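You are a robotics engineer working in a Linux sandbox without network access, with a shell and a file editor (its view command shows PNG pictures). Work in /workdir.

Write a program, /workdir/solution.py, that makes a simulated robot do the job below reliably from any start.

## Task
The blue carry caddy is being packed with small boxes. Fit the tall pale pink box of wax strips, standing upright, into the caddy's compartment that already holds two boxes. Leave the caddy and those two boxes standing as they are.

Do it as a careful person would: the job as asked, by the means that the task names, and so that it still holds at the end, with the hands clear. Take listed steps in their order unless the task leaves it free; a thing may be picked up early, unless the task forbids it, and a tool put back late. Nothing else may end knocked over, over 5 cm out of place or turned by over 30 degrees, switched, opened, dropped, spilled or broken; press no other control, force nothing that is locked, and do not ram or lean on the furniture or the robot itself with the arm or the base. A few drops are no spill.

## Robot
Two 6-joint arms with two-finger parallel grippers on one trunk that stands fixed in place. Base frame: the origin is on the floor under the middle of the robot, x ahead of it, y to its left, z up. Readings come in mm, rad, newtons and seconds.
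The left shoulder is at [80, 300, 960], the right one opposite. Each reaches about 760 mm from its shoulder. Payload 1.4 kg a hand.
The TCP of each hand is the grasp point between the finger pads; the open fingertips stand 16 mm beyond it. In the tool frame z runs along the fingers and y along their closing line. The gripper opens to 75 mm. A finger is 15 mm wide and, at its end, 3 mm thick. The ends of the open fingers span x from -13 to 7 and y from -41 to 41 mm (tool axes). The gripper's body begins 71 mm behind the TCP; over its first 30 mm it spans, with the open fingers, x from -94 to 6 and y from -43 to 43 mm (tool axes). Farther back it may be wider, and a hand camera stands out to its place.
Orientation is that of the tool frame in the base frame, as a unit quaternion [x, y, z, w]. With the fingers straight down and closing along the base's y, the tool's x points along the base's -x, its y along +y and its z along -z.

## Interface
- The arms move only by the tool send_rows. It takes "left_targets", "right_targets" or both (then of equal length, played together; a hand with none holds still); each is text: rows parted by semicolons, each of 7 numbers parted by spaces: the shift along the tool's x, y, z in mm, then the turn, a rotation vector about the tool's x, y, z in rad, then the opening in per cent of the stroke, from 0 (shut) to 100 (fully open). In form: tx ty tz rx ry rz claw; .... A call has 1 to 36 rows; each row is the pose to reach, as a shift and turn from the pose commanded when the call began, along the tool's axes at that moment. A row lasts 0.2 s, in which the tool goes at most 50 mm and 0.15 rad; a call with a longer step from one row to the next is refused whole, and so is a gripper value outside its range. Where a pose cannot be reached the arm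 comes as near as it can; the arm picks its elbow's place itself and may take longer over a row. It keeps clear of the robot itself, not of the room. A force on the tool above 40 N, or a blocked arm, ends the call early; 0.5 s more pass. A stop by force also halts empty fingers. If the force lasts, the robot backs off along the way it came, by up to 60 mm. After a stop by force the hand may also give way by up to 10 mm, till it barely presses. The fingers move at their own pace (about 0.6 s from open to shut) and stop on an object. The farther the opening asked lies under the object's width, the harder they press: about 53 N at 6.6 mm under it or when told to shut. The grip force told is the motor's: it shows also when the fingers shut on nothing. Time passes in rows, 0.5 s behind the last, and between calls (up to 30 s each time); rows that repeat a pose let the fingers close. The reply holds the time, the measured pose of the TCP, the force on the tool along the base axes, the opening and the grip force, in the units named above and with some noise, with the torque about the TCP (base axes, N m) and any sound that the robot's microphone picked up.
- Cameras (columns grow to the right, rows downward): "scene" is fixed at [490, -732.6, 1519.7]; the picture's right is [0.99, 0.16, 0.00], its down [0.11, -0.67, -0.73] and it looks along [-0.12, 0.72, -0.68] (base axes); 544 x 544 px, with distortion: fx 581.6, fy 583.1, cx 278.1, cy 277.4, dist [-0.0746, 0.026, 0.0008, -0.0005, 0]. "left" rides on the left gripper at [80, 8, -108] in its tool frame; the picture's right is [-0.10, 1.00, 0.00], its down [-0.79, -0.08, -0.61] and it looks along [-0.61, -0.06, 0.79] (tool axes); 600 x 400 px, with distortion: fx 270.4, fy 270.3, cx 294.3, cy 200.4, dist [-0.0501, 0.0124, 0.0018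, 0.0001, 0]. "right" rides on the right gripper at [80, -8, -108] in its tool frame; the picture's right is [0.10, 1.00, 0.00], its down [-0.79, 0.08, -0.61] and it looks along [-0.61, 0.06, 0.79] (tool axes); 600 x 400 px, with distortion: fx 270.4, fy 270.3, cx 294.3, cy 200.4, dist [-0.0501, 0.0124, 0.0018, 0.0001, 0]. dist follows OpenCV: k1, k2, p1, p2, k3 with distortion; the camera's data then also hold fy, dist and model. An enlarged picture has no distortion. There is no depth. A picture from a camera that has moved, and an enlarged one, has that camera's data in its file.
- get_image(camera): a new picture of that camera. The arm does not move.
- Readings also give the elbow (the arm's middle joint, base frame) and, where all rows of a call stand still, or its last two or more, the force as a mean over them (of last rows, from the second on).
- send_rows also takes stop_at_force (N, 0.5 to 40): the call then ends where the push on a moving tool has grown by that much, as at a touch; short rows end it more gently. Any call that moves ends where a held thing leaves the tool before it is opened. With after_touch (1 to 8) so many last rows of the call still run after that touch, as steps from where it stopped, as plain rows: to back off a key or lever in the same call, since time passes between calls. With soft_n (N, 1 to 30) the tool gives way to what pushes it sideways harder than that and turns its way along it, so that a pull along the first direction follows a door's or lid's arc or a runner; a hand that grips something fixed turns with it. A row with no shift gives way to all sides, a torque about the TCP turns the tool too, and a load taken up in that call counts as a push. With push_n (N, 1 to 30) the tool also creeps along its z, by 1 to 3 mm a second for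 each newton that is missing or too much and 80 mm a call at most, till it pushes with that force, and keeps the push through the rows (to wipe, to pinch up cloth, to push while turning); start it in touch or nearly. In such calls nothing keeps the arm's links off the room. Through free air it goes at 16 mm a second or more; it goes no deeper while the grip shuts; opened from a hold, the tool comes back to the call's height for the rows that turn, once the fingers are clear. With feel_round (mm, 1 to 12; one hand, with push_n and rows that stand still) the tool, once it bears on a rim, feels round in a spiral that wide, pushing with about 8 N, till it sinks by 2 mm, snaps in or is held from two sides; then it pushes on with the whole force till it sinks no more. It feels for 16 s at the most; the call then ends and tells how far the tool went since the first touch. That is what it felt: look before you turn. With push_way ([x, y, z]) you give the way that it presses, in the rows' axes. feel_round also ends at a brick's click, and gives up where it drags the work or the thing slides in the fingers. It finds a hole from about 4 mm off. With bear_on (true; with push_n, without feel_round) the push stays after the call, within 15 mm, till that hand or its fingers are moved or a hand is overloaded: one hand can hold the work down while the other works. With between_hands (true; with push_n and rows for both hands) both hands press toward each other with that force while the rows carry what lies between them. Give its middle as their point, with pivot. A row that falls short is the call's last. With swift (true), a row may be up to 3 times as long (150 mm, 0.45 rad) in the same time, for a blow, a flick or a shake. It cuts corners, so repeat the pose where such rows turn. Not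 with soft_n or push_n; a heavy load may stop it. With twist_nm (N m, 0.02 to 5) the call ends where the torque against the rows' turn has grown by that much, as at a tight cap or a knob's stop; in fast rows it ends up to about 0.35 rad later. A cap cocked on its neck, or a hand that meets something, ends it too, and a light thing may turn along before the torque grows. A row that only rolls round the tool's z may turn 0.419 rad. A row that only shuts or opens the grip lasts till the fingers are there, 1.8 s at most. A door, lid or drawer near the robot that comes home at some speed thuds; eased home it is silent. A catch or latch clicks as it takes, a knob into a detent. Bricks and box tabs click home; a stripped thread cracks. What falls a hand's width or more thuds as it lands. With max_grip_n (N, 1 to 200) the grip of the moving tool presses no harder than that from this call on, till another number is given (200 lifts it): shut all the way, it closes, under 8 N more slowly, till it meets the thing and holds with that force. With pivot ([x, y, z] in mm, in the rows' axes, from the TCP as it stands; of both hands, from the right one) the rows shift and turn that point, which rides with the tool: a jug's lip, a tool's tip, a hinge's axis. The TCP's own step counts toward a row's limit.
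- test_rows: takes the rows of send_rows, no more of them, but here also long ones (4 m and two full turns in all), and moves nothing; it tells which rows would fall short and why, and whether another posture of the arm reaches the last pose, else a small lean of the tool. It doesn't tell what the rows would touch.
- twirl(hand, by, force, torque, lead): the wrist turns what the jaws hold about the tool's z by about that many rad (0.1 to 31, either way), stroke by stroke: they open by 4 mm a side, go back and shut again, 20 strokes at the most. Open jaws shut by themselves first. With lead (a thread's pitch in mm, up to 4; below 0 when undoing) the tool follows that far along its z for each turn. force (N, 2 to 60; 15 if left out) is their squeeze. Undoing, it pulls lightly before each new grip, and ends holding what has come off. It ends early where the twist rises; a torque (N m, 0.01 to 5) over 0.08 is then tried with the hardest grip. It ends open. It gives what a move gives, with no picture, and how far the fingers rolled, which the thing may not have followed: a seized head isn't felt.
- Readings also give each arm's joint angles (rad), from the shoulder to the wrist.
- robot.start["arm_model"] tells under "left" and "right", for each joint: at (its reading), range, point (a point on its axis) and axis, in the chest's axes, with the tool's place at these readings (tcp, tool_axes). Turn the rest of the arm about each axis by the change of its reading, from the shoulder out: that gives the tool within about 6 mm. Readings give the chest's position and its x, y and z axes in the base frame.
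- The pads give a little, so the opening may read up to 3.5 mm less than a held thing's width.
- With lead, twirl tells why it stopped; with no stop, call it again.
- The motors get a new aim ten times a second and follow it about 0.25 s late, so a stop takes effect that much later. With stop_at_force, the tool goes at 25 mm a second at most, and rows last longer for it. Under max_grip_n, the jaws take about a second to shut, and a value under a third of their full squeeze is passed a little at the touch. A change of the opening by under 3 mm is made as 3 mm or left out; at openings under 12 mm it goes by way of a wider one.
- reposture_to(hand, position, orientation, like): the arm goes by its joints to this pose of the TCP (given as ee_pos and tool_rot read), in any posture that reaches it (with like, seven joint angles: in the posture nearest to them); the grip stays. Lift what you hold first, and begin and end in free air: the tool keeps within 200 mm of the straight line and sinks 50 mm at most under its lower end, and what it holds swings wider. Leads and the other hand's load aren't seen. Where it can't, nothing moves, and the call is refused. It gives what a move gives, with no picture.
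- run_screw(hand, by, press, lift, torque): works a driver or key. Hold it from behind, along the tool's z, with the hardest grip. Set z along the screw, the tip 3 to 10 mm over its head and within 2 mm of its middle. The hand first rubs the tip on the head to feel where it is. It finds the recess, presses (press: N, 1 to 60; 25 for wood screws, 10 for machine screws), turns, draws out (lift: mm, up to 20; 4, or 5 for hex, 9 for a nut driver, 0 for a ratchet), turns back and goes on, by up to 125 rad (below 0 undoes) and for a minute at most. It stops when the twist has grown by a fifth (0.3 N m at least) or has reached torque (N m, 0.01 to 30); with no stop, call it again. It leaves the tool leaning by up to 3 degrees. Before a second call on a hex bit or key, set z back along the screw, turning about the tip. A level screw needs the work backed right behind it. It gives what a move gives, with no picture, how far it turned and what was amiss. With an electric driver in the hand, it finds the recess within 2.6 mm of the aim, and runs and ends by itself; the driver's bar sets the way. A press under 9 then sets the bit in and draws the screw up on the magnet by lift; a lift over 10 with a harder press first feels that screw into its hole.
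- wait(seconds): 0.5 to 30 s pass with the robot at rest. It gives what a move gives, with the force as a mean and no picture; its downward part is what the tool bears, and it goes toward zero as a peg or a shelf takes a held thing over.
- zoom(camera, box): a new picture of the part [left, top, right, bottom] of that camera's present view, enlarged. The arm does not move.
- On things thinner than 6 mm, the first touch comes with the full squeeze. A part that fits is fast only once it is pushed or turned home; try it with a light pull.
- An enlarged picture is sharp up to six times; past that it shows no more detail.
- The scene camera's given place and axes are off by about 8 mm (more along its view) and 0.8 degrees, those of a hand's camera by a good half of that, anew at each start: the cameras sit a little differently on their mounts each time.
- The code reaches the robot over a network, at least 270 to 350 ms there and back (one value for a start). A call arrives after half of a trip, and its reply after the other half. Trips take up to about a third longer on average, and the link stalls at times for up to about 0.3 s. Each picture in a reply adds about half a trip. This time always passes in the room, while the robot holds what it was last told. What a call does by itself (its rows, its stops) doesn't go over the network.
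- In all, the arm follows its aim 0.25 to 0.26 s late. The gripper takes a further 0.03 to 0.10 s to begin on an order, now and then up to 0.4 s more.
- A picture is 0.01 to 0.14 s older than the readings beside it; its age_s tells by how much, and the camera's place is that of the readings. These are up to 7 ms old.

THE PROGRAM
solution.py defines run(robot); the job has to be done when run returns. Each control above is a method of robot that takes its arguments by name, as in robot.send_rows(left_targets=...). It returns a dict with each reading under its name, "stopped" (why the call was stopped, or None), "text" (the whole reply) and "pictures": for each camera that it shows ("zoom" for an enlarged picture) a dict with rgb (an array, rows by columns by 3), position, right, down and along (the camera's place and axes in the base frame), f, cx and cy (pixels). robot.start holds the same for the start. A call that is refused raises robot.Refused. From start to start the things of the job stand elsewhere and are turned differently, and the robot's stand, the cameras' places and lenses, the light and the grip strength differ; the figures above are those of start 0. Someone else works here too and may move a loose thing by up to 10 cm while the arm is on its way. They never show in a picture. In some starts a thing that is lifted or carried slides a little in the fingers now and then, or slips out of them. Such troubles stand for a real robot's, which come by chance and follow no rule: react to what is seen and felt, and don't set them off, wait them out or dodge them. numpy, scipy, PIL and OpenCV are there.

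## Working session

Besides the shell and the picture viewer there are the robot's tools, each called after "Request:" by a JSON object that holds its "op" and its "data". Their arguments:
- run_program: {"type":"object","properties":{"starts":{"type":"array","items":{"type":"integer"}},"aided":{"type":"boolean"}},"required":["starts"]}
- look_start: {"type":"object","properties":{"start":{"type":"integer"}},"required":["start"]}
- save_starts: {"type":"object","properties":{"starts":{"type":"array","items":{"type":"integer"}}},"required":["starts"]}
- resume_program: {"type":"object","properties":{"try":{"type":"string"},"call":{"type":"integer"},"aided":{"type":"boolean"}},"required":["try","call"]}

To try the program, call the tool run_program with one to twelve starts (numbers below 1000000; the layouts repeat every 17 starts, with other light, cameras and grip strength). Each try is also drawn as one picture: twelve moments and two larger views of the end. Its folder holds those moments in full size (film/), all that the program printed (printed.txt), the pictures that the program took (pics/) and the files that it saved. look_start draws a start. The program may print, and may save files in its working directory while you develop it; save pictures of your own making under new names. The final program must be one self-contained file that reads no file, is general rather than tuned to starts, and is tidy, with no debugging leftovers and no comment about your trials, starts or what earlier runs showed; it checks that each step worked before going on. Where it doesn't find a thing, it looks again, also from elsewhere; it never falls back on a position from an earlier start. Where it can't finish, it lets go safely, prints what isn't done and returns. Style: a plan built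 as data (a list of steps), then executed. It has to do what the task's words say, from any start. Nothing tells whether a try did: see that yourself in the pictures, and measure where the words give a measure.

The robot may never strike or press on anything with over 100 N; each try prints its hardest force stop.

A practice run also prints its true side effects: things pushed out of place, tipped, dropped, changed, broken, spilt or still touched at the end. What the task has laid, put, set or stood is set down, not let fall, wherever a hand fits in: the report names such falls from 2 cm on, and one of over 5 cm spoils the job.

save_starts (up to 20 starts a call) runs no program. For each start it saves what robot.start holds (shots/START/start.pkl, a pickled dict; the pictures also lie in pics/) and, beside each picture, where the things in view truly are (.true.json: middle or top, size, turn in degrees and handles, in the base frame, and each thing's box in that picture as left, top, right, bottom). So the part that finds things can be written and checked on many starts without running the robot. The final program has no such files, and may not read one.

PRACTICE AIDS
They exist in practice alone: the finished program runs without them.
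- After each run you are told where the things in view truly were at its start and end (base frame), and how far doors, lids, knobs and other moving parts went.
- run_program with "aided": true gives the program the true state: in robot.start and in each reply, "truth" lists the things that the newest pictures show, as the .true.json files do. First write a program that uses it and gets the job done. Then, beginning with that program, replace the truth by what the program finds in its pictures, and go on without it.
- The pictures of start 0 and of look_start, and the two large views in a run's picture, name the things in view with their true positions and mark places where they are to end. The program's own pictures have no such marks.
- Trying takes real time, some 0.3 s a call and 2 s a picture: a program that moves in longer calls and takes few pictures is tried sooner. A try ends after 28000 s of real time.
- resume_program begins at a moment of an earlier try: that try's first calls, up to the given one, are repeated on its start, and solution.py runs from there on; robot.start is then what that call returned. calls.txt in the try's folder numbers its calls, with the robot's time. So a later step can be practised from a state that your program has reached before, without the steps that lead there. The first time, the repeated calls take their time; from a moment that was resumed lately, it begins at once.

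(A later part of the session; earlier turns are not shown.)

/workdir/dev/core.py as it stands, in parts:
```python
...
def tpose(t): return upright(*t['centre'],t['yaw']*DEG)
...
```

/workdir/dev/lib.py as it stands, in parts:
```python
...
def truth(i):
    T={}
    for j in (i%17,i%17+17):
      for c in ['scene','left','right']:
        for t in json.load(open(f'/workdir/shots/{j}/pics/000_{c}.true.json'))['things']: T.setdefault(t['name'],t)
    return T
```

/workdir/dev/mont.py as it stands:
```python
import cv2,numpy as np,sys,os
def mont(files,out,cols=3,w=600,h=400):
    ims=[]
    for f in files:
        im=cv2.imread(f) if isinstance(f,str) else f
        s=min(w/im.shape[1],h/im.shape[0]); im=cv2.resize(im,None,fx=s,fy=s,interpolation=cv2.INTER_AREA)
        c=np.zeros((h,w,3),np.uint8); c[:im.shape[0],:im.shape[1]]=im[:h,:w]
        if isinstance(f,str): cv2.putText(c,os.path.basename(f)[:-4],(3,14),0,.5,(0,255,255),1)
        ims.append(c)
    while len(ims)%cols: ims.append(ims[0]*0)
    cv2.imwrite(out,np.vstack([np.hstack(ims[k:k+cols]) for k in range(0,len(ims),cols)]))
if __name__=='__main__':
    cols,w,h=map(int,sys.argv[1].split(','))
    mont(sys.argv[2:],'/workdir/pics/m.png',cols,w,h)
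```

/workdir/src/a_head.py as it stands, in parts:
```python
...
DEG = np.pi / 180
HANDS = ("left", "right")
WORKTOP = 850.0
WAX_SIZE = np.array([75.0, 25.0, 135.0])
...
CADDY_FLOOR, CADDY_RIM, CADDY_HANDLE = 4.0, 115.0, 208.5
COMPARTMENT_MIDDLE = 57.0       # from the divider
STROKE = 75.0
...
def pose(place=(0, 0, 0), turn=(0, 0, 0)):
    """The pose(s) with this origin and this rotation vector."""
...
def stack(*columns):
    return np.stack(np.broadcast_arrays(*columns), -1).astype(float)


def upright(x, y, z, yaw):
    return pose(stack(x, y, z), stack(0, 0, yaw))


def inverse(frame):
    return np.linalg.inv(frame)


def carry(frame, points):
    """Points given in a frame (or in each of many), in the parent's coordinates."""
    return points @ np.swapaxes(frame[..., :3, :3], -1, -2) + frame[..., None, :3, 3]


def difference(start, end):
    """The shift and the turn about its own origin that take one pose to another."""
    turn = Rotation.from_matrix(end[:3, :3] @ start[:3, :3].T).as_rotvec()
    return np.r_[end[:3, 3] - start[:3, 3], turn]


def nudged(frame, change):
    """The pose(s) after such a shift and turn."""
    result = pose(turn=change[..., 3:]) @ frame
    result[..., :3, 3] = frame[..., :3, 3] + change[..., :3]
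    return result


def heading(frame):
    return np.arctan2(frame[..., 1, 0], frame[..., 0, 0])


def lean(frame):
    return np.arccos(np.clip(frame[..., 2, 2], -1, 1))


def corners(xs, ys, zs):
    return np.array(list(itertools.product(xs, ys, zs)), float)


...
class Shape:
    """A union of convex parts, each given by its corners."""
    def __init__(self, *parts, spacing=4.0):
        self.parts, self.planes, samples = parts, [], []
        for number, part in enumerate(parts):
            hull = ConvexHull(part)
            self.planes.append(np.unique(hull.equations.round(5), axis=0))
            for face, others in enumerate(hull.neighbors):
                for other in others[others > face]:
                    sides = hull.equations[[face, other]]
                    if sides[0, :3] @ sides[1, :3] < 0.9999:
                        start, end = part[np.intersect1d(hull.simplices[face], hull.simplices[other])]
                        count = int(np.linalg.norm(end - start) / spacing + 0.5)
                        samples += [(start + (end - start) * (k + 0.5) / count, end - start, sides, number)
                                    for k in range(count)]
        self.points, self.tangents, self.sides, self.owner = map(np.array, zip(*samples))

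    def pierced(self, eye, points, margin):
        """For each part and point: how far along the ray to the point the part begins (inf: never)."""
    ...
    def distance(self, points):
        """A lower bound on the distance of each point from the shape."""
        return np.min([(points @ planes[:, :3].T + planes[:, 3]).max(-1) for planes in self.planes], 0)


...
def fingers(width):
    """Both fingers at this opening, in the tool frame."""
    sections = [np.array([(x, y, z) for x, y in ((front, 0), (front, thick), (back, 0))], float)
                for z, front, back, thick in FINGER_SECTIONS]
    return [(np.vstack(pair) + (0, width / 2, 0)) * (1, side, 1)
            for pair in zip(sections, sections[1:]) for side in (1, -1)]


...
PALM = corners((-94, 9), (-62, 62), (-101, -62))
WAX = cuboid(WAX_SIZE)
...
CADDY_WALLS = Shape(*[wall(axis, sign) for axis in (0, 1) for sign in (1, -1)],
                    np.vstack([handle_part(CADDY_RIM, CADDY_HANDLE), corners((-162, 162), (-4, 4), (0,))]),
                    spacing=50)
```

```bash
cd /workdir; cat dev/core.py; cat dev/reach.py; cat solution.py
```

```text
import glob,pickle,sys,types
sys.path.insert(0,'/workdir/dev')
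def source(): return ''.join(open(f).read() for f in sorted(glob.glob('/workdir/src/[a-y]_*.py')))
exec(compile(source(),'core','exec'))
from mont import mont
from lib import truth
def cam_pose(p):
    T=np.eye(4); T[:3,:3]=Rotation.from_matrix(np.c_[p['right'],p['down'],p['along']]).as_matrix(); T[:3,3]=p['position']; return T
def read_pose(r,h): return pose(r[h+'_ee_pos'],Rotation.from_quat(r[h+'_tool_rot']).as_rotvec())
def mkview(e):
    p=e['pic']; h=e['cam']
    if h=='scene': return View(p,cam_pose(p),spread(6,.6))
    T=read_pose(e['read'],h)
    return View(p,T,spread(7,2.5),inverse(T)@cam_pose(p),Shape(*fingers(e['read'][h+'_gripper_width']),PALM,spacing=50))
def show(v,things,screens=(),s=1,crop=None):
    im=cv2.resize((255*(v.rgb[...,::-1]/255)**.75).astype(np.uint8),None,fx=s,fy=s,interpolation=cv2.INTER_CUBIC)
    for t in things:
        P,g,o,st=v.edges(t,[x for x in (*things,*screens) if x is not t],2)
        for q,a,b in zip(v.project(P)[0],o,st):
            cv2.circle(im,tuple(np.round((q+.5)*s-.5).astype(int)),1 if s>1 else 0,(0,255,0) if b>.4 and abs(a)<1.5 else (0,0,255),-1)
    if crop is not None:
        c=(v.project(crop[0][None])[0][0]*s).astype(int); w,h=crop[1:]; a=np.clip(c-[w//2,h//2],0,np.maximum(0,np.array(im.shape[1::-1])-[w,h])); im=im[a[1]:a[1]+h,a[0]:a[0]+w]
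    return np.ascontiguousarray(im)
def tpose(t): return upright(*t['centre'],t['yaw']*DEG)
np.set_printoptions(suppress=True,linewidth=200,precision=2)
import sys; sys.path.insert(0,'/workdir/dev')
from lib import *
def tool(az,th):
    a=np.array([np.cos(az),np.sin(az),0]); u=np.array([0,0,1.])
    z=a*np.sin(th)-u*np.cos(th); x=-a*np.cos(th)-u*np.sin(th)
    return np.stack([x,np.cross(z,x),z],1)
LO=np.array([-2.58,-1.536,0.24,-1.536,0.035,-2.06]);HI=np.array([3.02,2.06,3.054,1.536,3.107,2.06])
def ik(s,p,R):
    W=p-43.4*R[:,0]-166.7*R[:,2]-[60,300*s,960]
    az=np.arctan2(W[1],W[0]); e=np.array([np.cos(az),np.sin(az),0]); n=np.array([-e[1],e[0],0])
    z=R[:,2]; q5=np.arcsin(z@n); pit=np.arctan2(z@e,z[2])%(2*np.pi)
    r=np.hypot(W[0],W[1])-20-73.8*np.sin(pit); h=W[2]-73.8*np.cos(pit)
    d=np.hypot(r,h); c=(d*d-264**2-252.3**2)/(2*264*252.3)
    if c>1: return None
    el=np.arccos(c); q1=np.arctan2(r,h)-np.arctan2(252.3*np.sin(el),264+252.3*np.cos(el))
    q3=el+.2405; q4=pit-q1-q3
    x0=e*np.cos(pit)-np.array([0,0,1])*np.sin(pit); roll=np.arctan2(np.cross(x0,R[:,0])@z,x0@R[:,0])
    return np.array([-s*az,q1,q3,q4,np.pi/2+s*q5,-s*roll])
def margin(s,p,R):
    q=ik(s,p,R)
    if q is None: return -1
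    return min((q-LO-[0,0,.25,0,.15,0]).min(),(HI-q-[0,0,0,0,.15,0]).min())
if __name__=='__main__':
    L=pickle.load(open('shots/9/start.pkl','rb'))
    for h,s in(('left',1),('right',-1)): print(ik(s,np.array(L[h+'_ee_pos']),Rot.from_quat(L[h+'_tool_rot']).as_matrix()).round(3),L[h+'_joint angles'])
    print(ik(-1,np.array([391,-166,1071.4]),Rot.from_rotvec(np.radians([-.6,2.2,-4.2])).as_matrix()@tool(.4,1.1)).round(3))
    for i in range(17):
        T=truth(i); b=np.array(T['wax strips box']['centre']); yaw=np.radians(T['wax strips box']['yaw']); g=np.array(T['carry caddy']['centre'])-[59,0,0]
        print(i,b[:2],T['wax strips box']['yaw'],g[:2])
        for s in (1,-1):
            o=[];o2=[]
            for th in range(0,81,10):
                off=min(18,th*.4)
                pk=[]
                for az in (yaw,yaw+np.pi):
                    R=tool(az,np.radians(th)); p=np.array([b[0]-off*np.cos(az),b[1]-off*np.sin(az),967])
                    if min(margin(s,p,R),margin(s,p+[0,0,20],R),margin(s,p-50*R[:,2],R))>.08: pk.append(int((np.degrees(az)+180)%360-180))
                pl=[]
                for az in np.radians(range(-120,121,10)):
                    R=tool(az,np.radians(th)); p=np.array([g[0]-off*np.cos(az),g[1]-off*np.sin(az),971])
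                    if min(margin(s,p,R),margin(s,p+[0,0,135],R))>.08: pl.append(int(round(np.degrees(az))))
                if pk: o.append('%d:%s'%(th,pk))
                if pl: o2.append('%d:[%d,%d]'%(th,min(pl),max(pl)))
            print('  ','LR'[s<0],'pick',' '.join(o),'| place',' '.join(o2))
import numpy as np, pickle
from scipy.spatial.transform import Rotation as Rot

def pose(r,h): return np.array(r[h+'_ee_pos'],float), Rot.from_quat(r[h+'_tool_rot']).as_matrix()
def tool(az,th):
    az,th=np.radians([az,th])
    a=np.array([np.cos(az),np.sin(az),0]); u=np.array([0,0,1.])
    z=a*np.sin(th)-u*np.cos(th); x=-a*np.cos(th)-u*np.sin(th)
    return np.stack([x,np.cross(z,x),z],1)
def run(robot):
    log=[]
    cmd={h:pose(robot.start,h) for h in ('left','right')}
    last=[robot.start]
    def move(T,g=100):
        D={}
        for h,(p,R) in T.items():
            p0,R0=cmd[h]; D[h]=R0.T@(np.array(p)-p0),Rot.from_matrix(R0.T@R).as_rotvec()
        n=int(max(max(np.linalg.norm(d)/25,np.linalg.norm(w)/0.1) for d,w in D.values()))+1
        A={}
        for h,(d,w) in D.items():
            rows=[list(d*k/n)+list(w*k/n)+[g] for k in range(1,n+1)]; rows+=rows[-1:]*2
            A[h+'_targets']=';'.join(' '.join('%.4f'%v for v in x) for x in rows)
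        r=robot.send_rows(**A); last[0]=r
        for h,(p,R) in T.items():
            cmd[h]=(np.array(p,float),R)
            q,Q=pose(r,h)
            print(h,'cmd',np.round(p),'err',np.round(q-p,1),np.round(np.degrees(Rot.from_matrix(Q@R.T).as_rotvec()),1),r['stopped'],r[h+'_wrist_force'],r[h+'_joint angles'])
    def pic(c,box=None):
        r=robot.get_image(camera=c) if box is None else robot.zoom(camera=c,box=box)
        log.append(dict(cam=c,box=box,pic=list(r['pictures'].values())[0],truth=r['truth'],read={k:v for k,v in last[0].items() if k!='pictures'})); return r
    move({h:(np.r_[cmd[h][0][:2],1005],cmd[h][1]) for h in cmd})
    move({'left':([270,300,1080],tool(0,20)),'right':([270,-300,1080],tool(0,20))},0)
    move({'left':([270,230,1130],tool(-25,30)),'right':([270,-230,1130],tool(25,30))},0)
    pic('left');pic('right');pic('scene')
    move({'left':([330,150,1130],tool(-45,35)),'right':([330,-200,1130],tool(15,35))},0)
    pic('left');pic('right')
    T={t['name']:t for t in robot.start['truth']}
    c=np.array(T['carry caddy']['centre'])
    move({'left':([270,230,1130],tool(-25,45)),'right':([c[0]-150,c[1]-40,1120],tool(30,55))},30)
    pic('left');pic('right')
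    pickle.dump(log,open('log.pkl','wb'))
```

```bash
cd /workdir; cat dev/t1.py; cat dev/t2.py; cat dev/t3.py; cat dev/lib.py dev/mont.py; ls runs/004_start0 runs/004_start0/*; cat runs/004_start0/calls.txt | cut -c1-200
```

```text
from core import *
import time
ims=[]
for i in [0,1,3,5,7,8,10,11,13,14]:
    L=pickle.load(open(f'/workdir/runs/004_start{i}/log.pkl','rb')); T=truth(i); t0=time.time()
    V=[mkview(e) for e in L[:3]]
    C=Thing(CADDY,'blue',search_caddy(V),spread((40,40,0),(0,0,10)),CADDY_WALLS); tc=upright(*T['carry caddy']['centre'][:2],850,-np.pi/2)
    d0=difference(tc,C.pose); fit(V,[C],COARSE); d=difference(tc,C.pose); t1=time.time()
    G=corners(np.arange(280,720,7),np.arange(-450,450,7),np.arange(0,np.pi,12*DEG)); G=G[CADDY.distance(carry(inverse(C.pose),np.c_[G[:,:2],np.full(len(G),900)]))>10]
    F=upright(G[:,0],G[:,1],917.5,G[:,2]); S=[BoxScore(v)(F) for v in V]; s=sum(S); t2=time.time()
    print(i,'caddy',d0[:2],(d0[5]/DEG).round(),'->',d[:2],(d[5]/DEG).round(1),np.array([v.support(C)[0] for v in V]),'t %.1f %.1f'%(t1-t0,t2-t1))
    tw=tpose(T['wax strips box'])
    for v in V: v.expect(spread(2,.4))
    C.expect(np.zeros(6)); P=[v.pose for v in V]; out=[]
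    for k,f in enumerate(distinct(F,s,4,25)):
        W=Thing(WAX,'pale',f,spread((10,10,0),(0,0,10)))
        for v,p in zip(V,P): v.pose=p
        fit(V,[C,W],FINE); e=difference(tw,W.pose)
        print('    ',np.array([BoxScore(v)(f[None])[0] for v in V]),e[:2],round((e[5]/DEG+90)%180-90,1),np.array([v.support(W,[C])[0] for v in V]))
        if k==0: ims+=[show(v,[W],[C],2,(W.pose[:3,3],300,300)) for v in V]
mont(ims,'/workdir/pics/m.png',6,280,280)
from core import *
import core
def sd(uv,q):
    h=q[cv2.convexHull(q.astype(np.float32),returnPoints=False)[:,0]]; e=np.roll(h,-1,0)-h; n=np.c_[e[:,1],-e[:,0]]; n/=np.linalg.norm(n,axis=1)[:,None]+1e-9
    return (uv@n.T-(h*n).sum(1)).max(1)
x0=np.array([(16, 5, 0, 2), (-12, 6, -17, 7), (-42, 6, -36, 19), (-63, 6, -50, 24)],float).ravel(); x=x0.copy()
def setx(x): core.FINGER_SECTIONS=x.reshape(-1,4)
G=[]
for i in [0,1,3,5,7,8,10,11,13,14]:
    L=pickle.load(open(f'/workdir/runs/004_start{i}/log.pkl','rb')); s=pickle.load(open(f'/workdir/shots/{i}/start.pkl','rb'))
    for h in HANDS:
        E=[e for e in L if e['cam']==h][1:]+[dict(cam=h,pic=s['pictures'][h],read=s)]
        V=[mkview(e) for e in E]; m=V[0].mount; m[:3,3]=(80,8 if h=='left' else -8,-108)
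        for v,e in zip(V,E): v.mount=np.eye(4); v.pose=m.copy(); v.hand=None; v.w=e['read'][h+'_gripper_width']
        G.append(dict(V=V,m=m,x=np.zeros(6)))
palm=Thing(Shape(corners((-94,6),(-70,70),(-101,-62)),spacing=50),'dark',np.eye(4))
def res(g,c):
    o=[]
    for v in g['V']:
        v.pose=nudged(g['m'],c*[1,1,1,1/200,1/200,1/200]); o.append(np.min([sd(v.uv,v.project(p)[0]) for p in fingers(v.w)],0))
    return np.concatenate(o)
for it,reach in enumerate([20,14,10,8,6,5,4,4,3,3,3,3]):
    H=np.eye(16)/8**2; gg=(x0-x)/8**2; B=[]; H[0,0]+=10; gg[0]+=10*(16-x[0]); H[12,12]+=10; gg[12]+=10*(-63-x[12])
    for g in G:
        setx(x)
        for v in g['V']:
            v.pose=nudged(g['m'],g['x']*[1,1,1,1/200,1/200,1/200]); v.t=Thing(Shape(*fingers(v.w),spacing=2),'dark',np.eye(4))
            P,gr,o,st=v.edges(v.t,[palm],reach); a=gr@v.camera[:3,:2]; a/=np.linalg.norm(a,axis=1)[:,None]
            v.uv=(v.project(P)[0]+a*o[:,None])[st>.5]
        r=res(g,g['x']); w=1/(1+(r/reach*2)**2)**2/9; g['r']=r
        Jc=np.array([res(g,g['x']+.05*e)-r for e in np.eye(6)]).T/.05; Js=np.zeros((len(r),16))
        if it>2:
          for k in range(16): setx(x+.1*np.eye(16)[k]); Js[:,k]=(res(g,g['x'])-r)/.1
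        sig=np.array([4,4,4,1.2,1.2,1.2])
        A=np.linalg.inv(Jc.T*w@Jc+np.diag(1/sig**2)); a=-Jc.T*w@r-g['x']/sig**2; C=Js.T*w@Jc
        H+=Js.T*w@Js-C@A@C.T; gg+=-Js.T*w@r-C@A@a; B.append((A,a,C))
    dx=np.linalg.solve(H,gg); x+=dx
    for g,(A,a,C) in zip(G,B): g['x']+=A@(a-C.T@dx)
print(x.reshape(4,4).round(1).tolist()); X=np.array([g['x'] for g in G]); print(X.mean(0),X.std(0),abs(X).max(0),np.median(abs(np.concatenate([g['r'] for g in G]))))
mont([show(v,[v.t],[palm],1.5)[220:520,80:820] for g in G[:3] for v in g['V']],'/workdir/pics/m.png',3,600,250)
from core import *
import time
ims=[]
for i in [0,1,3,5,7,8,10,11,13,14]:
    L=pickle.load(open(f'/workdir/runs/004_start{i}/log.pkl','rb')); T=truth(i); t0=time.time()
    V=[mkview(e) for e in L[:5]]
    tc=upright(*T['carry caddy']['centre'][:2],850,-np.pi/2)
    C=Thing(CADDY,'blue',tc,spread(0,0),CADDY_WALLS); fit(V,[C],COARSE)
    us=np.arange(-124,125,2.); S=np.zeros((2,len(us),len(V)))
    for a,side in enumerate((-59,59)):
        for b,u in enumerate(us):
            t=Thing(PACKED,'any',C.pose@pose((u,side,46.5)))
            for c,v in enumerate(V):
                s,n=v.support(t,[C]); S[a,b,c]=(s-.2)*n
    for sel in ([0,1,2],[0,1],[3,4]):
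        s=S[:,:,sel].sum(2)
        print(i,sel,'right',us[62:][s[0,62:].argmax()],s[0,62:].max().round(),'left',us[s[0,:62].argmax()],s[0,:62].max().round(),'mid',s[0,40:85].max().round(),'far',s[1].max().round(),end=' | ')
    print()
    P=[Thing(PACKED,'any',C.pose@pose((u,-59,46.5))) for u in (-110,110)]
    if i in (0,3,5,7,11): ims+=[show(v,P,[C],2,(C.pose[:3,3]+[-60,0,100],450,330)) for v in (V[0],V[1],V[2],V[4])]
mont(ims,'/workdir/pics/m.png',4,420,300)
import numpy as np, cv2, pickle, json
from scipy.spatial.transform import Rotation as Rot
def project(p,X):
    X=np.asarray(X,float)-p['position']; z=X@p['along']; x=X@p['right']/z; y=X@p['down']/z
    d=p.get('dist')
    if d is not None:
        r2=np.minimum(x*x+y*y,3); k=1+d[0]*r2+d[1]*r2*r2
        x,y=x*k+2*d[2]*x*y+d[3]*(r2+2*x*x), y*k+d[2]*(r2+2*y*y)+2*d[3]*x*y
    return np.stack([p['f']*x+p['cx'],p.get('fy',p['f'])*y+p['cy']],-1)
def rz(a): return Rot.from_euler('z',a).as_matrix()
def box_edges(c,s,yaw):
    V=np.array([[i,j,k] for i in(-.5,.5) for j in(-.5,.5) for k in(-.5,.5)])*s@rz(np.radians(yaw)).T+c
    return [(V[a],V[b]) for a in range(8) for b in range(a) if bin(a^b).count('1')==1]
def draw(im,p,edges,col=(0,255,0),s=1):
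    for a,b in edges:
        X=np.linspace(a,b,12)
        if ((X-p['position'])@p['along']).min()<10: continue
        q=(project(p,X)+.5)*s-.5
        cv2.polylines(im,[np.round(q*16).astype(np.int32)],False,col,1,cv2.LINE_AA,4)
def bgr(p,s=1,g=1):
    im=np.ascontiguousarray(p['rgb'][...,::-1])
    if g!=1: im=(255*(im/255.)**g).astype(np.uint8)
    return cv2.resize(im,None,fx=s,fy=s,interpolation=cv2.INTER_CUBIC) if s!=1 else im.copy()
def truth(i):
    T={}
    for j in (i%17,i%17+17):
      for c in ['scene','left','right']:
        for t in json.load(open(f'/workdir/shots/{j}/pics/000_{c}.true.json'))['things']: T.setdefault(t['name'],t)
    return T
import cv2,numpy as np,sys,os
def mont(files,out,cols=3,w=600,h=400):
    ims=[]
    for f in files:
        im=cv2.imread(f) if isinstance(f,str) else f
        s=min(w/im.shape[1],h/im.shape[0]); im=cv2.resize(im,None,fx=s,fy=s,interpolation=cv2.INTER_AREA)
        c=np.zeros((h,w,3),np.uint8); c[:im.shape[0],:im.shape[1]]=im[:h,:w]
        if isinstance(f,str): cv2.putText(c,os.path.basename(f)[:-4],(3,14),0,.5,(0,255,255),1)
        ims.append(c)
    while len(ims)%cols: ims.append(ims[0]*0)
    cv2.imwrite(out,np.vstack([np.hstack(ims[k:k+cols]) for k in range(0,len(ims),cols)]))
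if __name__=='__main__':
    cols,w,h=map(int,sys.argv[1].split(','))
    mont(sys.argv[2:],'/workdir/pics/m.png',cols,w,h)
runs/004_start0/calls.txt
runs/004_start0/film.png
runs/004_start0/log.pkl
runs/004_start0/printed.txt
runs/004_start0/solution.py

runs/004_start0:
calls.txt
film
film.png
log.pkl
pics
printed.txt
solution.py

runs/004_start0/film:
00_0s.png
01_0s.png
02_7s.png
03_7s.png
04_7s.png
05_8s.png
06_8s.png
07_14s.png
08_14s.png
09_14s.png
10_15s.png
11_15s.png

runs/004_start0/pics:
000_left.json
000_left.png
000_right.json
000_right.png
000_scene.json
000_scene.png
005_left.json
005_left.png
006_right.json
006_right.png
007_scene.json
007_scene.png
009_left.json
009_left.png
010_right.json
010_right.png
013_left.json
013_left.png
014_right.json
014_right.png
1 2.1 s send_rows
2 4.5 s send_rows
3 6.8 s send_rows
4 7.1 s get_image
5 7.6 s get_image
6 8.1 s get_image
7 10.5 s send_rows
8 10.8 s get_image
9 11.3 s get_image
10 13.9 s send_rows
11 14.3 s get_image
12 14.8 s get_image
```

View /workdir/start0/pics/000_scene.png

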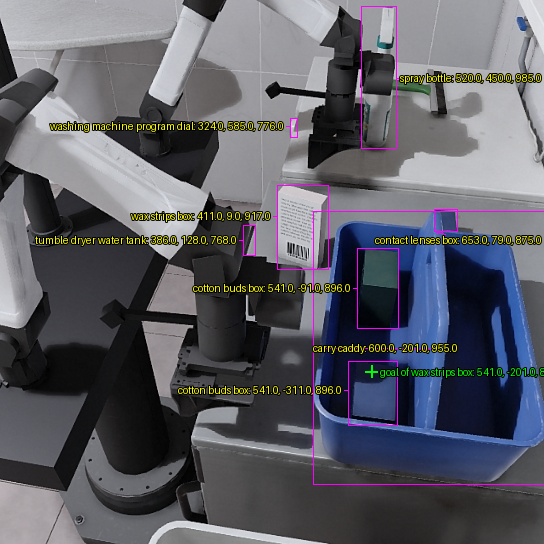

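```bash
cd /workdir; python - <<'E'
import pickle,numpy as np,json
for i in range(0,34,3):
    s=pickle.load(open(f'shots/{i}/start.pkl','rb'))
    print(i,s['chest position'],np.ravel(s['chest axes']).round(3).tolist(),s['left_ee_pos'],s['right_ee_pos'])
print([k for k in s]); print(json.dumps(s['arm_model']['left'])[:1500])
E
cat dev/shape.py | head -40
```

```text
0 [0.1, -0.0, 960.0] [1.0, 0.0, 0.0, 0.0, 1.0, 0.0, 0.0, 0.0, 1.0] [398.1, 300.7, 885.0] [306.9, -299.1, 884.2]
3 [-0.1, 0.1, 959.9] [1.0, 0.0, 0.0, 0.0, 1.0, 0.0, 0.0, 0.0, 1.0] [402.7, 297.4, 890.0] [398.1, -300.8, 884.4]
6 [0.1, 0.2, 959.9] [1.0, 0.0, 0.0, 0.0, 1.0, 0.0, 0.0, 0.0, 1.0] [397.5, 300.8, 886.1] [398.4, -298.5, 884.9]
9 [0.1, 0.0, 960.0] [1.0, 0.0, 0.0, 0.0, 1.0, 0.0, 0.0, 0.0, 1.0] [306.2, 302.3, 884.5] [377.9, -408.7, 884.0]
12 [-0.1, -0.1, 960.2] [1.0, 0.0, 0.0, 0.0, 1.0, 0.0, 0.0, 0.0, 1.0] [398.5, 300.2, 887.2] [398.4, -302.9, 885.8]
15 [0.1, -0.0, 960.0] [1.0, 0.0, 0.0, 0.0, 1.0, 0.0, 0.0, 0.0, 1.0] [398.5, 297.7, 886.4] [399.4, -299.9, 885.1]
18 [-0.0, -0.0, 960.2] [1.0, 0.0, 0.0, 0.0, 1.0, 0.0, 0.0, 0.0, 1.0] [397.9, 297.5, 886.2] [306.8, -298.0, 884.4]
21 [-0.1, 0.1, 960.1] [1.0, 0.0, 0.0, 0.0, 1.0, 0.0, 0.0, 0.0, 1.0] [396.8, 302.8, 886.0] [307.2, -300.8, 884.6]
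24 [-0.2, -0.0, 960.1] [1.0, 0.0, 0.0, 0.0, 1.0, 0.0, 0.0, 0.0, 1.0] [397.8, 303.2, 885.5] [397.6, -302.9, 884.5]
27 [0.2, 0.1, 960.1] [1.0, 0.0, 0.0, 0.0, 1.0, 0.0, 0.0, 0.0, 1.0] [398.8, 300.6, 887.3] [380.0, -407.0, 884.9]
30 [-0.2, -0.1, 960.1] [1.0, 0.0, 0.0, 0.0, 1.0, 0.0, 0.0, 0.0, 1.0] [399.5, 300.5, 884.9] [305.7, -300.3, 883.9]
33 [-0.0, -0.1, 960.0] [1.0, 0.0, 0.0, 0.0, 1.0, 0.0, 0.0, 0.0, 1.0] [397.8, 303.5, 885.3] [378.8, -407.1, 884.7]
['stopped', 'text', 'clock', 'left_ee_pos', 'left_tool_rot', 'left_wrist_force', 'left_wrist_torque', 'left_gripper_width', 'left_grasp_force', 'left_joint angles', 'left_elbow', 'right_ee_pos', 'right_tool_rot', 'right_wrist_force', 'right_wrist_torque', 'right_gripper_width', 'right_grasp_force', 'right_joint angles', 'right_elbow', 'chest position', 'chest axes', 'pictures', 'arm_model']
{"at": [-0.00768, 0.46618, 0.0, 1.6263, 1.04563, 1.57586, -0.00628], "range": [[-2.58309, 3.01942], [-1.53589, 2.05949], [0.0, 0.0], [0.03491, 3.05433], [-1.53589, 1.53589], [0.03491, 3.10669], [-2.05949, 2.05949]], "point": [[60.0, 300.0, -40.9], [80.0, 300.1, 0.0], [80.0, 300.1, 0.0], [198.7, 301.0, 235.8], [441.0, 302.9, 165.7], [480.7, 303.2, 91.9], [441.3, 303.1, 56.4]], "axis": [[0.0, 0.0, -1.0], [-0.0076, 1.0, 0.0], [0.0, 0.0, 0.0], [-0.0076, 1.0, 0.0], [-0.0076, 1.0, 0.0], [1.0, 0.0076, 0.0035], [-0.0034, -0.0051, 1.0]], "slides": [false, false, false, false, false, false, false], "tcp": [397.8, 303.7, -74.7], "tool_axes": [[-1.0, -0.0013, -0.0034], [-0.0013, 1.0, 0.0051], [0.0034, 0.0051, -1.0]]}
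import sys; sys.path.insert(0,'/workdir/dev')
from lib import *; from mont import mont
from scipy.spatial import ConvexHull
def undist(p):
    K=np.array([[p['f'],0,p['cx']],[0,p.get('fy',p['f']),p['cy']],[0,0,1]])
    return (cv2.undistort(p['rgb'],K,np.array(p['dist'])) if 'dist' in p else p['rgb']),K
def ring(L,W,r,z):
    a=np.linspace(0,np.pi/2,6); q=np.c_[L/2-r+r*np.cos(a),W/2-r+r*np.sin(a)]
    q=np.vstack([q*[i,j] for i in(1,-1) for j in(1,-1)]); return np.c_[q,np.full(len(q),z)]
names='Lr Wr rr zr lip inset Lb Wb rb t Lt zt Ls sl s0 s1'.split()
x0=np.array([360,260,35,115,4,5,323,223,27,10,200,210,350,120,150,186.])
def parts(x):
    Lr,Wr,rr,zr,lip,ins,Lb,Wb,rb,t,Lt,zt,Ls,sl,s0,s1=x
    return [np.vstack([ring(Lr,Wr,rr,zr),ring(Lr,Wr,rr,zr-lip)]),np.vstack([ring(Lr-2*ins,Wr-2*ins,rr-ins,zr-lip),ring(Lb,Wb,rb,0)]),
      np.array([[i*l/2,j*t/2,z] for i in(1,-1) for j in(1,-1) for l,z in((Lt,zt),(Ls,zr))])]+[np.array([[i*sl/2,j*t/2,z] for i in(1,-1) for z in (s0,s1)]) for j in (1,-1)]
def sd(uv,q):
    h=q[cv2.convexHull(q.astype(np.float32),returnPoints=False)[:,0]]; e=np.roll(h,-1,0)-h; n=np.c_[e[:,1],-e[:,0]]; n/=np.linalg.norm(n,axis=1)[:,None]+1e-9
    return (uv@n.T-(h*n).sum(1)).max(1)
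def proj(o,P,c):
    X=P@rz(-np.pi/2).T+o['c']; X=(X-o['piv']-c[:3])@Rot.from_rotvec(c[3:]/300).as_matrix()+o['piv']
    q=(X-o['p']['position'])@o['R']@o['K'].T; return q[:,:2]/np.maximum(q[:,2:],10)
def res(o,P,c):
    d=[sd(o['uv'],proj(o,p,c)) for p in P]
    return np.minimum(np.minimum(d[0],d[1]),np.maximum(d[2],-np.maximum(d[3],d[4])))
O=[]
def add(p,i,piv,sig):
    im,K=undist(p); f=cv2.GaussianBlur(im.astype(np.float32),(0,0),.7)
    b=(f[...,2]-f[...,0])/(f[...,2]+12); m=(b>.3).astype(np.uint8)
    n,l,st,_=cv2.connectedComponentsWithStats(m); m=np.isin(l,[k for k in range(1,n) if st[k,4]>1500]).astype(np.uint8)
    C=np.vstack([c[:,0] for c in cv2.findContours(m,cv2.RETR_LIST,cv2.CHAIN_APPROX_NONE)[0]])[::2]
    C=C[(C[:,0]>5)&(C[:,1]>5)&(C[:,0]<m.shape[1]-6)&(C[:,1]<m.shape[0]-6)]
    g=cv2.GaussianBlur(m.astype(np.float32),(0,0),2); N=-np.c_[cv2.Sobel(g,5,1,0)[C[:,1],C[:,0]],cv2.Sobel(g,5,0,1)[C[:,1],C[:,0]]]; N/=np.linalg.norm(N,axis=1)[:,None]+1e-9
    s=np.arange(-3,3.01,.25); Q=(C[:,None]+s[:,None]*N[:,None]).astype(np.float32); v=cv2.remap(f[...,0].copy(),Q[...,0],Q[...,1],1)
    ok=(v[:,-1]-v[:,0]>35); w=np.maximum(np.diff(v),0)**2; off=(w*(s[1:]-.125)).sum(1)/(w.sum(1)+1e-9)
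    uv=(C+off[:,None]*N)[ok]
    if len(uv)>60: O.append(dict(p=p,K=K,uv=uv,c=np.r_[truth(i)['carry caddy']['centre'][:2],850],piv=np.array(piv),R=np.c_[p['right'],p['down'],p['along']],sig=np.array(sig),im=im,x=np.zeros(6),i=i))
for i in [0,1,3,5,7,8,10,11,13,14]:
    for e in pickle.load(open(f'runs/004_start{i}/log.pkl','rb')):
        if e['cam']=='scene': add(e['pic'],i,e['pic']['position'],[6]*3+[3]*3)
        else: add(e['pic'],i,e['read'][e['cam']+'_ee_pos'],[8]*3+[13]*3)
```

View /workdir/runs/004_start7/film.png

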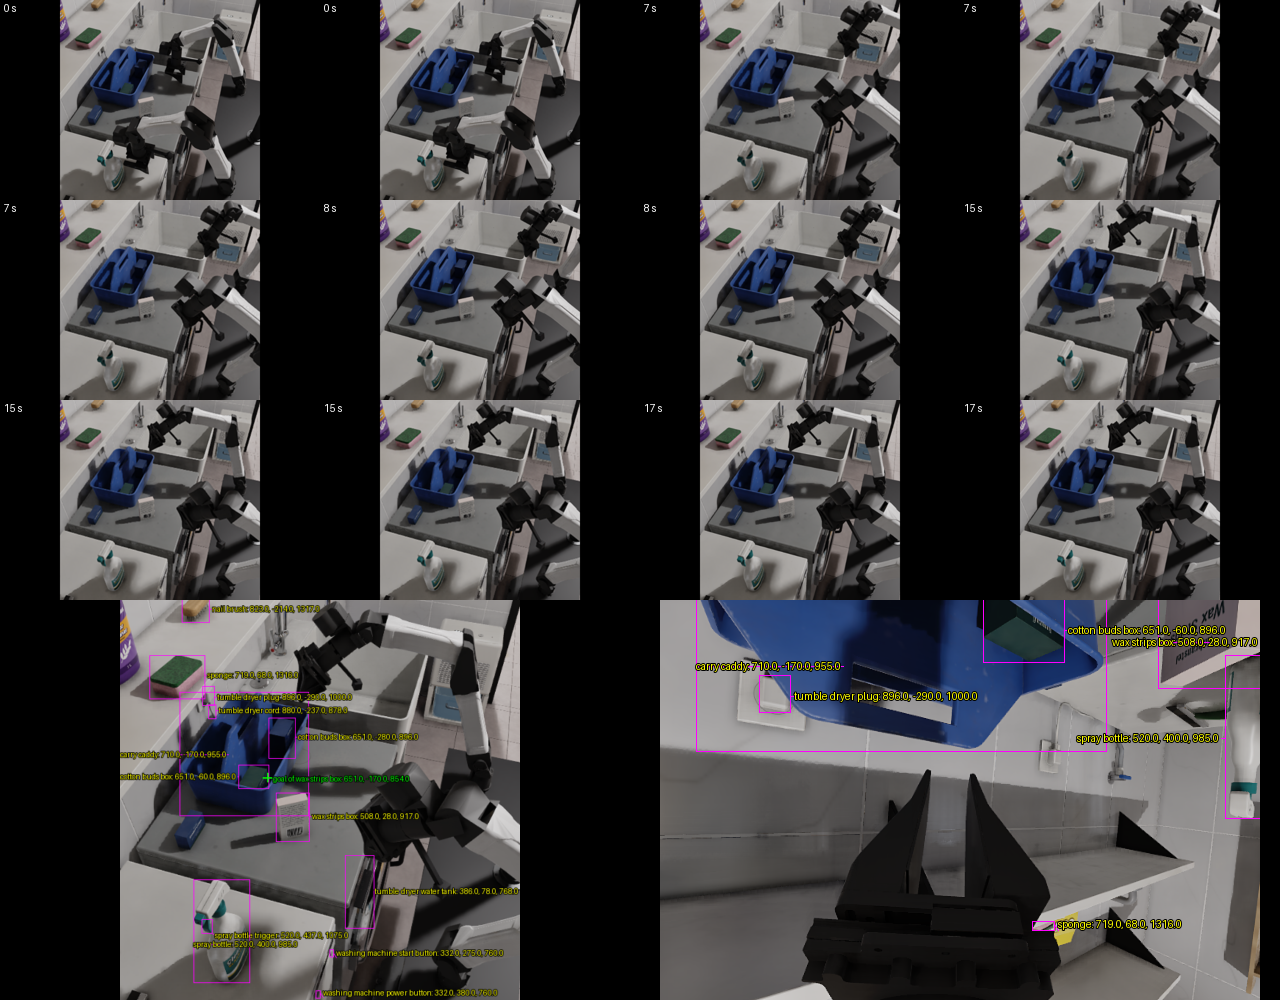

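```bash
cd /workdir; python - <<'E'
import re
p='src/a_head.py'; s=open(p).read()
s=s.replace('''    """The shift and the turn about its own origin that take one pose to another."""
    turn = Rotation.from_matrix(end[:3, :3] @ start[:3, :3].T).as_rotvec()
    return np.r_[end[:3, 3] - start[:3, 3], turn]
''','''    """The shift and the turn about its own origin that take one pose to another."""
    turns = end[..., :3, :3] @ np.swapaxes(start[..., :3, :3], -1, -2)
    turn = Rotation.from_matrix(turns.reshape(-1, 3, 3)).as_rotvec().reshape(turns.shape[:-1])
    return np.concatenate([end[..., :3, 3] - start[..., :3, 3], turn], -1)
''')
s=s.replace('''def heading(frame):''','''def between(start, end, shares):
    """The poses at these shares of the straight way from one pose to another."""
    return nudged(start, np.multiply.outer(shares, difference(start, end)))


def heading(frame):''')
s=s.replace('''        self.points, self.tangents, self.sides, self.owner = map(np.array, zip(*samples))
''','''        self.points, self.tangents, self.sides, self.owner = map(np.array, zip(*samples))
        self.skeleton = np.vstack([self.points, *parts])
''')
open(p,'w').write(s)
E
cat > src/c_plan.py <<'E'

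# ---------------------------------------------------------------- choosing a way to carry the box

SIDE = {"left": 1, "right": -1}
JOINT_LOW = np.array([-1.536, 0.49, -1.536, -1.39, -2.06])      # shoulder, elbow and the three of the wrist
JOINT_HIGH = np.array([2.06, 3.054, 1.536, 1.39, 2.06])
HAND = Shape(*fingers(STROKE)[::4], *fingers(STROKE)[1::4], PALM,
             corners((5, 100), (-22, 22), (-130, -92)),          # the camera on its stick
             corners((-82, -4), (-38, 38), (-200, -101)), spacing=30)
ROOM = Shape(corners((0, 1000), (-800, 800), (0, WORKTOP + 40)),         # the worktop and what lies flat on it
             corners((430, 1000), (340, 800), (0, 1135)),                # the place of the tall bottles
             corners((600, 1000), (-800, 800), (1275, 1600)),            # the shelves
             corners((-300, 150), (-800, 800), (0, 910)),                # the robot's deck
             corners((-300, 80), (-80, 80), (0, 1600)), spacing=500)     # and its mast
GRASP_POINT = (-15, 0, WAX_SIZE[2] / 2 - 25)    # in the box, whose x axis points away from the hand
STAND_OFF = np.array([-80.0, 0, 75.0])          # where a hand comes from, in the same axes
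TILTS = np.arange(0, 71, 10) * DEG
LIFT_OVER_RIM, LIFT_TO_TURN = CADDY_RIM + 22, 65.0
AMPLE, ENOUGH = 0.9, 0.35

Transfer = namedtuple("Transfer", "ease hand source grip target lift into_caddy")


def tool_pose(place, azimuth, tilt):
    """The hand with its fingers tilted up from straight down, towards this azimuth."""
    return pose(place, stack(0, 0, azimuth)) @ pose(turn=stack(0, np.pi - tilt, 0))


def lookout(hand, x=270, y=230, azimuth=-25, tilt=30):
    """A pose high above the things, mirrored for the right hand."""
    return tool_pose((x, y * SIDE[hand], 1130), azimuth * SIDE[hand] * DEG, tilt * DEG)


def posture(hand, tools):
    """How far the arm's joints are from their limits at these tool poses, and points along its forearm."""
    place, x, z, up = tools[..., :3, 3], tools[..., :3, 0], tools[..., :3, 2], np.array([0, 0, 1.0])
    wrist = place - 43.4 * x - 166.7 * z
    reach = wrist - (60, 300 * SIDE[hand], 960)
    azimuth = np.arctan2(reach[..., 1], reach[..., 0])
    ahead, across = stack(np.cos(azimuth), np.sin(azimuth), 0), stack(-np.sin(azimuth), np.cos(azimuth), 0)
    pitch = np.arctan2((z * ahead).sum(-1), z[..., 2]) % (2 * np.pi)
    link = ahead * np.sin(pitch)[..., None] + up * np.cos(pitch)[..., None]
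    motor = np.cross(across, link)
    out, high = ((reach - 73.8 * link) * ahead).sum(-1) - 20, (reach - 73.8 * link)[..., 2]
    elbow = np.arccos(np.clip((out ** 2 + high ** 2 - 264 ** 2 - 252.3 ** 2) / (2 * 264 * 252.3), -1, 1))
    shoulder = np.arctan2(out, high) - np.arctan2(252.3 * np.sin(elbow), 264 + 252.3 * np.cos(elbow))
    joints = stack(shoulder, elbow + 0.2405, pitch - shoulder - elbow - 0.2405,
                   np.arcsin(np.clip((z * across).sum(-1), -1, 1)),
                   np.arctan2((np.cross(motor, x) * z).sum(-1), (motor * x).sum(-1)))
    forearm = np.stack([wrist, wrist - 65 * motor, wrist - 73.8 * link], -2)
    return np.minimum(joints - JOINT_LOW, JOINT_HIGH - joints).min(-1), forearm


def ease(hand, route, caddy, load=None):
    """How freely a hand can follow a route of poses, or each of many: 1 with room to spare, 0 or less not at all.

    The load is the pose of the box in the hand, if it is to be kept clear of the caddy too."""
    route = [frames.reshape(-1, 4, 4) for frames in np.broadcast_arrays(*route)]
    result = np.min([posture(hand, frames)[0] for frames in route], 0) / 0.25
    for start, end in zip(route, route[1:]):
        open_ = result > 0
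        if not open_.any():
            break
        tools = between(start[open_], end[open_], np.linspace(0, 1, 6))
        joint_room, forearm = posture(hand, tools)
        body = carry(tools, HAND.skeleton)
        body_room = np.minimum(ROOM.distance(body), CADDY_WALLS.distance(carry(inverse(caddy), body))).min(-1)
        body_room = np.minimum(body_room, ROOM.distance(forearm).min(-1) - 40)
        if load is not None:
            box = carry(inverse(caddy) @ tools @ load, WAX.skeleton[::5])
            body_room = np.minimum(body_room, 1.5 * CADDY_WALLS.distance(box).min(-1))
        result[open_] = np.minimum(result[open_], np.minimum(joint_room / 0.25, body_room / 20).min(0))
    return np.minimum(result, 1)


def stand_off(box, share):
    return box @ pose(STAND_OFF * share)


def raised(box, height, back=0.0):
    return pose((0, 0, height)) @ box @ pose((-back, 0, 0))


def best_transfer(box, targets, caddy, into_caddy):
    """The easiest way to carry the box to one of these poses: which hand, from which side, at which tilt."""
    lift = LIFT_OVER_RIM if into_caddy else LIFT_TO_TURN
    grips = tool_pose(GRASP_POINT, 0, TILTS)
    best = Transfer(-np.inf, *[None] * 6)
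    for hand in HANDS:
        home = lookout(hand)
        placing = targets[:, None]
        placing = ease(hand, [raised(placing, lift, 60 * into_caddy) @ grips, raised(placing, lift) @ grips,
                              placing @ grips, stand_off(placing, 1) @ grips, home], caddy).reshape(-1, len(grips))
        for source in (box, box @ upright(0, 0, 0, np.pi)):
            picking = ease(hand, [home, stand_off(source, 1) @ grips, source @ grips, raised(source, lift) @ grips], caddy)
            scores = np.minimum(placing, picking)
            to, by = np.nonzero(scores > max(best.ease, 0))
            if not len(to):
                continue
            carrying = ease(hand, [raised(source, lift) @ grips[by], raised(targets[to], lift, 60 * into_caddy) @ grips[by]],
                            caddy, inverse(grips[by]))
            swing = np.abs(difference(source, targets[to])[:, 5])
            scores = np.minimum(scores[to, by], carrying) - 0.02 * swing - 0.05 * np.abs(TILTS[by] - 45 * DEG)
            k = np.argmax(scores)
            if scores[k] > best.ease:
                best = Transfer(scores[k], hand, source, grips[by[k]], targets[to[k]], lift, into_caddy)
    return best
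E
cat > dev/t4.py <<'E'
from core import *
import time
print(len(HAND.skeleton))
for i in range(17):
    T=truth(i); box=tpose(T['wax strips box']); caddy=upright(*T['carry caddy']['centre'][:2],850,-np.pi/2)
    targets=caddy@upright(0,-COMPARTMENT_MIDDLE,CADDY_FLOOR+67.5,np.arange(0,360,10)*DEG); t0=time.time()
    b=best_transfer(box,targets,caddy,True)
    print(i,box[:2,3],caddy[:2,3],'%.2f'%b.ease,b.hand,b.hand and (round(heading(b.source)/DEG),round(180-lean(b.grip)/DEG),round(heading(b.target)/DEG)),'%.2fs'%(time.time()-t0))
E
cd dev; python t4.py
```

```text
172
0 [411.   9.] [ 600. -201.] 0.34 right (-16, 60, -20) 0.15s
1 [418. 120.] [ 593. -120.] 0.34 right (69, 50, 40) 0.15s
2 [411.  75.] [ 562. -170.] 0.35 right (26, 40, 30) 0.19s
3 [368. 223.] [ 633. -120.] 0.33 left (-19, 70, -20) 0.09s
4 [367. 199.] [597. -70.] 0.34 left (-3, 60, -20) 0.12s
5 [540. 151.] [ 684. -170.] 0.33 right (20, 70, 20) 0.06s
6 [438.  98.] [ 650. -184.] 0.34 right (72, 50, 40) 0.10s
7 [508.  28.] [ 710. -170.] 0.34 right (34, 60, 10) 0.06s
8 [449.  48.] [ 550. -232.] 0.35 right (29, 40, 30) 0.17s
9 [435. 218.] [ 506. -120.] 0.33 left (32, 60, -10) 0.20s
10 [360. 231.] [494. -70.] 0.00 left (-69, 50, -50) 0.18s
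11 [457. 204.] [ 497. -120.] -inf None None 0.18s
12 [406. 157.] [614. -70.] 0.34 left (-44, 60, -30) 0.11s
13 [548.  89.] [ 600. -230.] 0.34 right (27, 60, 30) 0.13s
14 [415. 255.] [473. -70.] 0.35 left (-32, 50, -30) 0.21s
15 [444. 120.] [ 630. -120.] 0.34 right (23, 60, 20) 0.10s
16 [453. 171.] [ 472. -120.] 0.35 left (-21, 50, -20) 0.18s
```

```bash
cd /workdir/dev; cat > t5.py <<'E'
from core import *
i=2
T=truth(i); box=tpose(T['wax strips box']); caddy=upright(*T['carry caddy']['centre'][:2],850,-np.pi/2)
targets=caddy@upright(0,-COMPARTMENT_MIDDLE,CADDY_FLOOR+67.5,np.arange(0,360,10)*DEG)
b=best_transfer(box,targets,caddy,True); home=lookout(b.hand)
R=[home,stand_off(b.source,1)@b.grip,b.source@b.grip,raised(b.source,b.lift)@b.grip,raised(b.target,b.lift,60)@b.grip,raised(b.target,b.lift)@b.grip,b.target@b.grip,stand_off(b.target,1)@b.grip,home]
for t in R:
    j,f=posture(b.hand,t); body=carry(t,HAND.skeleton); d=CADDY_WALLS.distance(carry(inverse(caddy),body))
    print(t[:3,3],'%.2f'%j,ROOM.distance(body).min().round(),d.min().round(),HAND.skeleton[d.argmin()],ROOM.distance(f).min().round())
print(posture('left',lookout('left')),posture('left',lookout('left',240,380,-35)))
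E
python t5.py
```

```text
[ 270. -230. 1130.] 0.09 118.0 148.0 [  7.  -37.5  16. ] 169.0
[ 325.61   33.35 1034.5 ] 0.71 92.0 68.0 [ -4.3 -37.5  16. ] 155.0
[397.52  68.42 959.5 ] 0.95 53.0 19.0 [ -8.5  -40.75 -13.6 ] 205.0
[ 397.52   68.42 1096.5 ] 0.11 146.0 115.0 [ 7.  37.5 16. ] 223.0
[ 440.05 -207.5  1101.  ] 0.50 101.0 88.0 [ -4.3 -37.5  16. ] 174.0
[ 492.01 -177.5  1101.  ] 0.46 60.0 36.0 [ -4.3 -37.5  16. ] 123.0
[ 492.01 -177.5   964.  ] 1.04 57.0 13.0 [-94. -62. -62.] 123.0
[ 422.73 -217.5  1039.  ] 0.75 128.0 57.0 [ 7.  37.5 16. ] 191.0
[ 270. -230. 1130.] 0.09 118.0 148.0 [  7.  -37.5  16. ] 169.0
(np.float64(0.08929395311093136), array([[ 228.52,  249.34, 1296.07],
       [ 282.57,  233.09, 1328.31],
       [ 193.46,  259.88, 1360.14]])) (np.float64(-0.25675279400464657), array([[ 202.51,  406.25, 1296.07],
       [ 253.79,  444.48, 1307.66],
       [ 191.96,  398.38, 1368.68]]))
```

```bash
cd /workdir/dev; python - <<'E'
from core import *
for z in (1070,1085,1100,1130):
  for a in [(270,230,-25,30),(270,230,-25,35),(260,230,-25,30),(260,380,0,30),(260,380,-10,40),(330,150,-45,35),(330,200,-15,35),(300,300,-20,35)]:
    print(z,a,'%.2f'%posture('left',tool_pose((a[0],a[1],z),a[2]*DEG,a[3]*DEG))[0],end=' | ')
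  print()
E
```

```text
1070 (270, 230, -25, 30) 0.31 | 1070 (270, 230, -25, 35) 0.39 | 1070 (260, 230, -25, 30) 0.30 | 1070 (260, 380, 0, 30) 0.26 | 1070 (260, 380, -10, 40) 0.32 | 1070 (330, 150, -45, 35) 0.49 | 1070 (330, 200, -15, 35) 0.50 | 1070 (300, 300, -20, 35) 0.39 | 
1085 (270, 230, -25, 30) 0.26 | 1085 (270, 230, -25, 35) 0.34 | 1085 (260, 230, -25, 30) 0.24 | 1085 (260, 380, 0, 30) 0.21 | 1085 (260, 380, -10, 40) 0.27 | 1085 (330, 150, -45, 35) 0.43 | 1085 (330, 200, -15, 35) 0.44 | 1085 (300, 300, -20, 35) 0.33 | 
1100 (270, 230, -25, 30) 0.20 | 1100 (270, 230, -25, 35) 0.29 | 1100 (260, 230, -25, 30) 0.19 | 1100 (260, 380, 0, 30) 0.15 | 1100 (260, 380, -10, 40) 0.22 | 1100 (330, 150, -45, 35) 0.37 | 1100 (330, 200, -15, 35) 0.38 | 1100 (300, 300, -20, 35) 0.28 | 
1130 (270, 230, -25, 30) 0.09 | 1130 (270, 230, -25, 35) 0.18 | 1130 (260, 230, -25, 30) 0.08 | 1130 (260, 380, 0, 30) 0.04 | 1130 (260, 380, -10, 40) 0.11 | 1130 (330, 150, -45, 35) 0.25 | 1130 (330, 200, -15, 35) 0.26 | 1130 (300, 300, -20, 35) 0.16 | 
```

```bash
cd /workdir/dev; sed -i 's/return tool_pose((x, y \* SIDE\[hand\], 1130)/return tool_pose((x, y * SIDE[hand], 1090)/' ../src/c_plan.py; python t4.py
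```

```text
172
0 [411.   9.] [ 600. -201.] 0.84 right (-16, 60, 0) 0.19s
1 [418. 120.] [ 593. -120.] 0.75 right (69, 50, 10) 0.15s
2 [411.  75.] [ 562. -170.] 0.85 right (26, 50, 0) 0.19s
3 [368. 223.] [ 633. -120.] 0.33 left (-19, 70, -20) 0.10s
4 [367. 199.] [597. -70.] 0.63 left (-3, 60, -20) 0.12s
5 [540. 151.] [ 684. -170.] 0.33 right (20, 70, 20) 0.07s
6 [438.  98.] [ 650. -184.] 0.89 right (72, 50, 0) 0.10s
7 [508.  28.] [ 710. -170.] 0.60 right (34, 60, 0) 0.05s
8 [449.  48.] [ 550. -232.] 0.91 right (29, 50, 0) 0.18s
9 [435. 218.] [ 506. -120.] 0.62 left (32, 60, -10) 0.21s
10 [360. 231.] [494. -70.] 0.00 left (-69, 50, -50) 0.19s
11 [457. 204.] [ 497. -120.] -inf None None 0.19s
12 [406. 157.] [614. -70.] 0.63 left (-44, 60, -30) 0.11s
13 [548.  89.] [ 600. -230.] 0.83 right (27, 60, 0) 0.14s
14 [415. 255.] [473. -70.] 0.68 left (-32, 60, 0) 0.24s
15 [444. 120.] [ 630. -120.] 0.83 right (23, 60, 0) 0.12s
16 [453. 171.] [ 472. -120.] 0.65 left (-21, 50, -30) 0.21s
```

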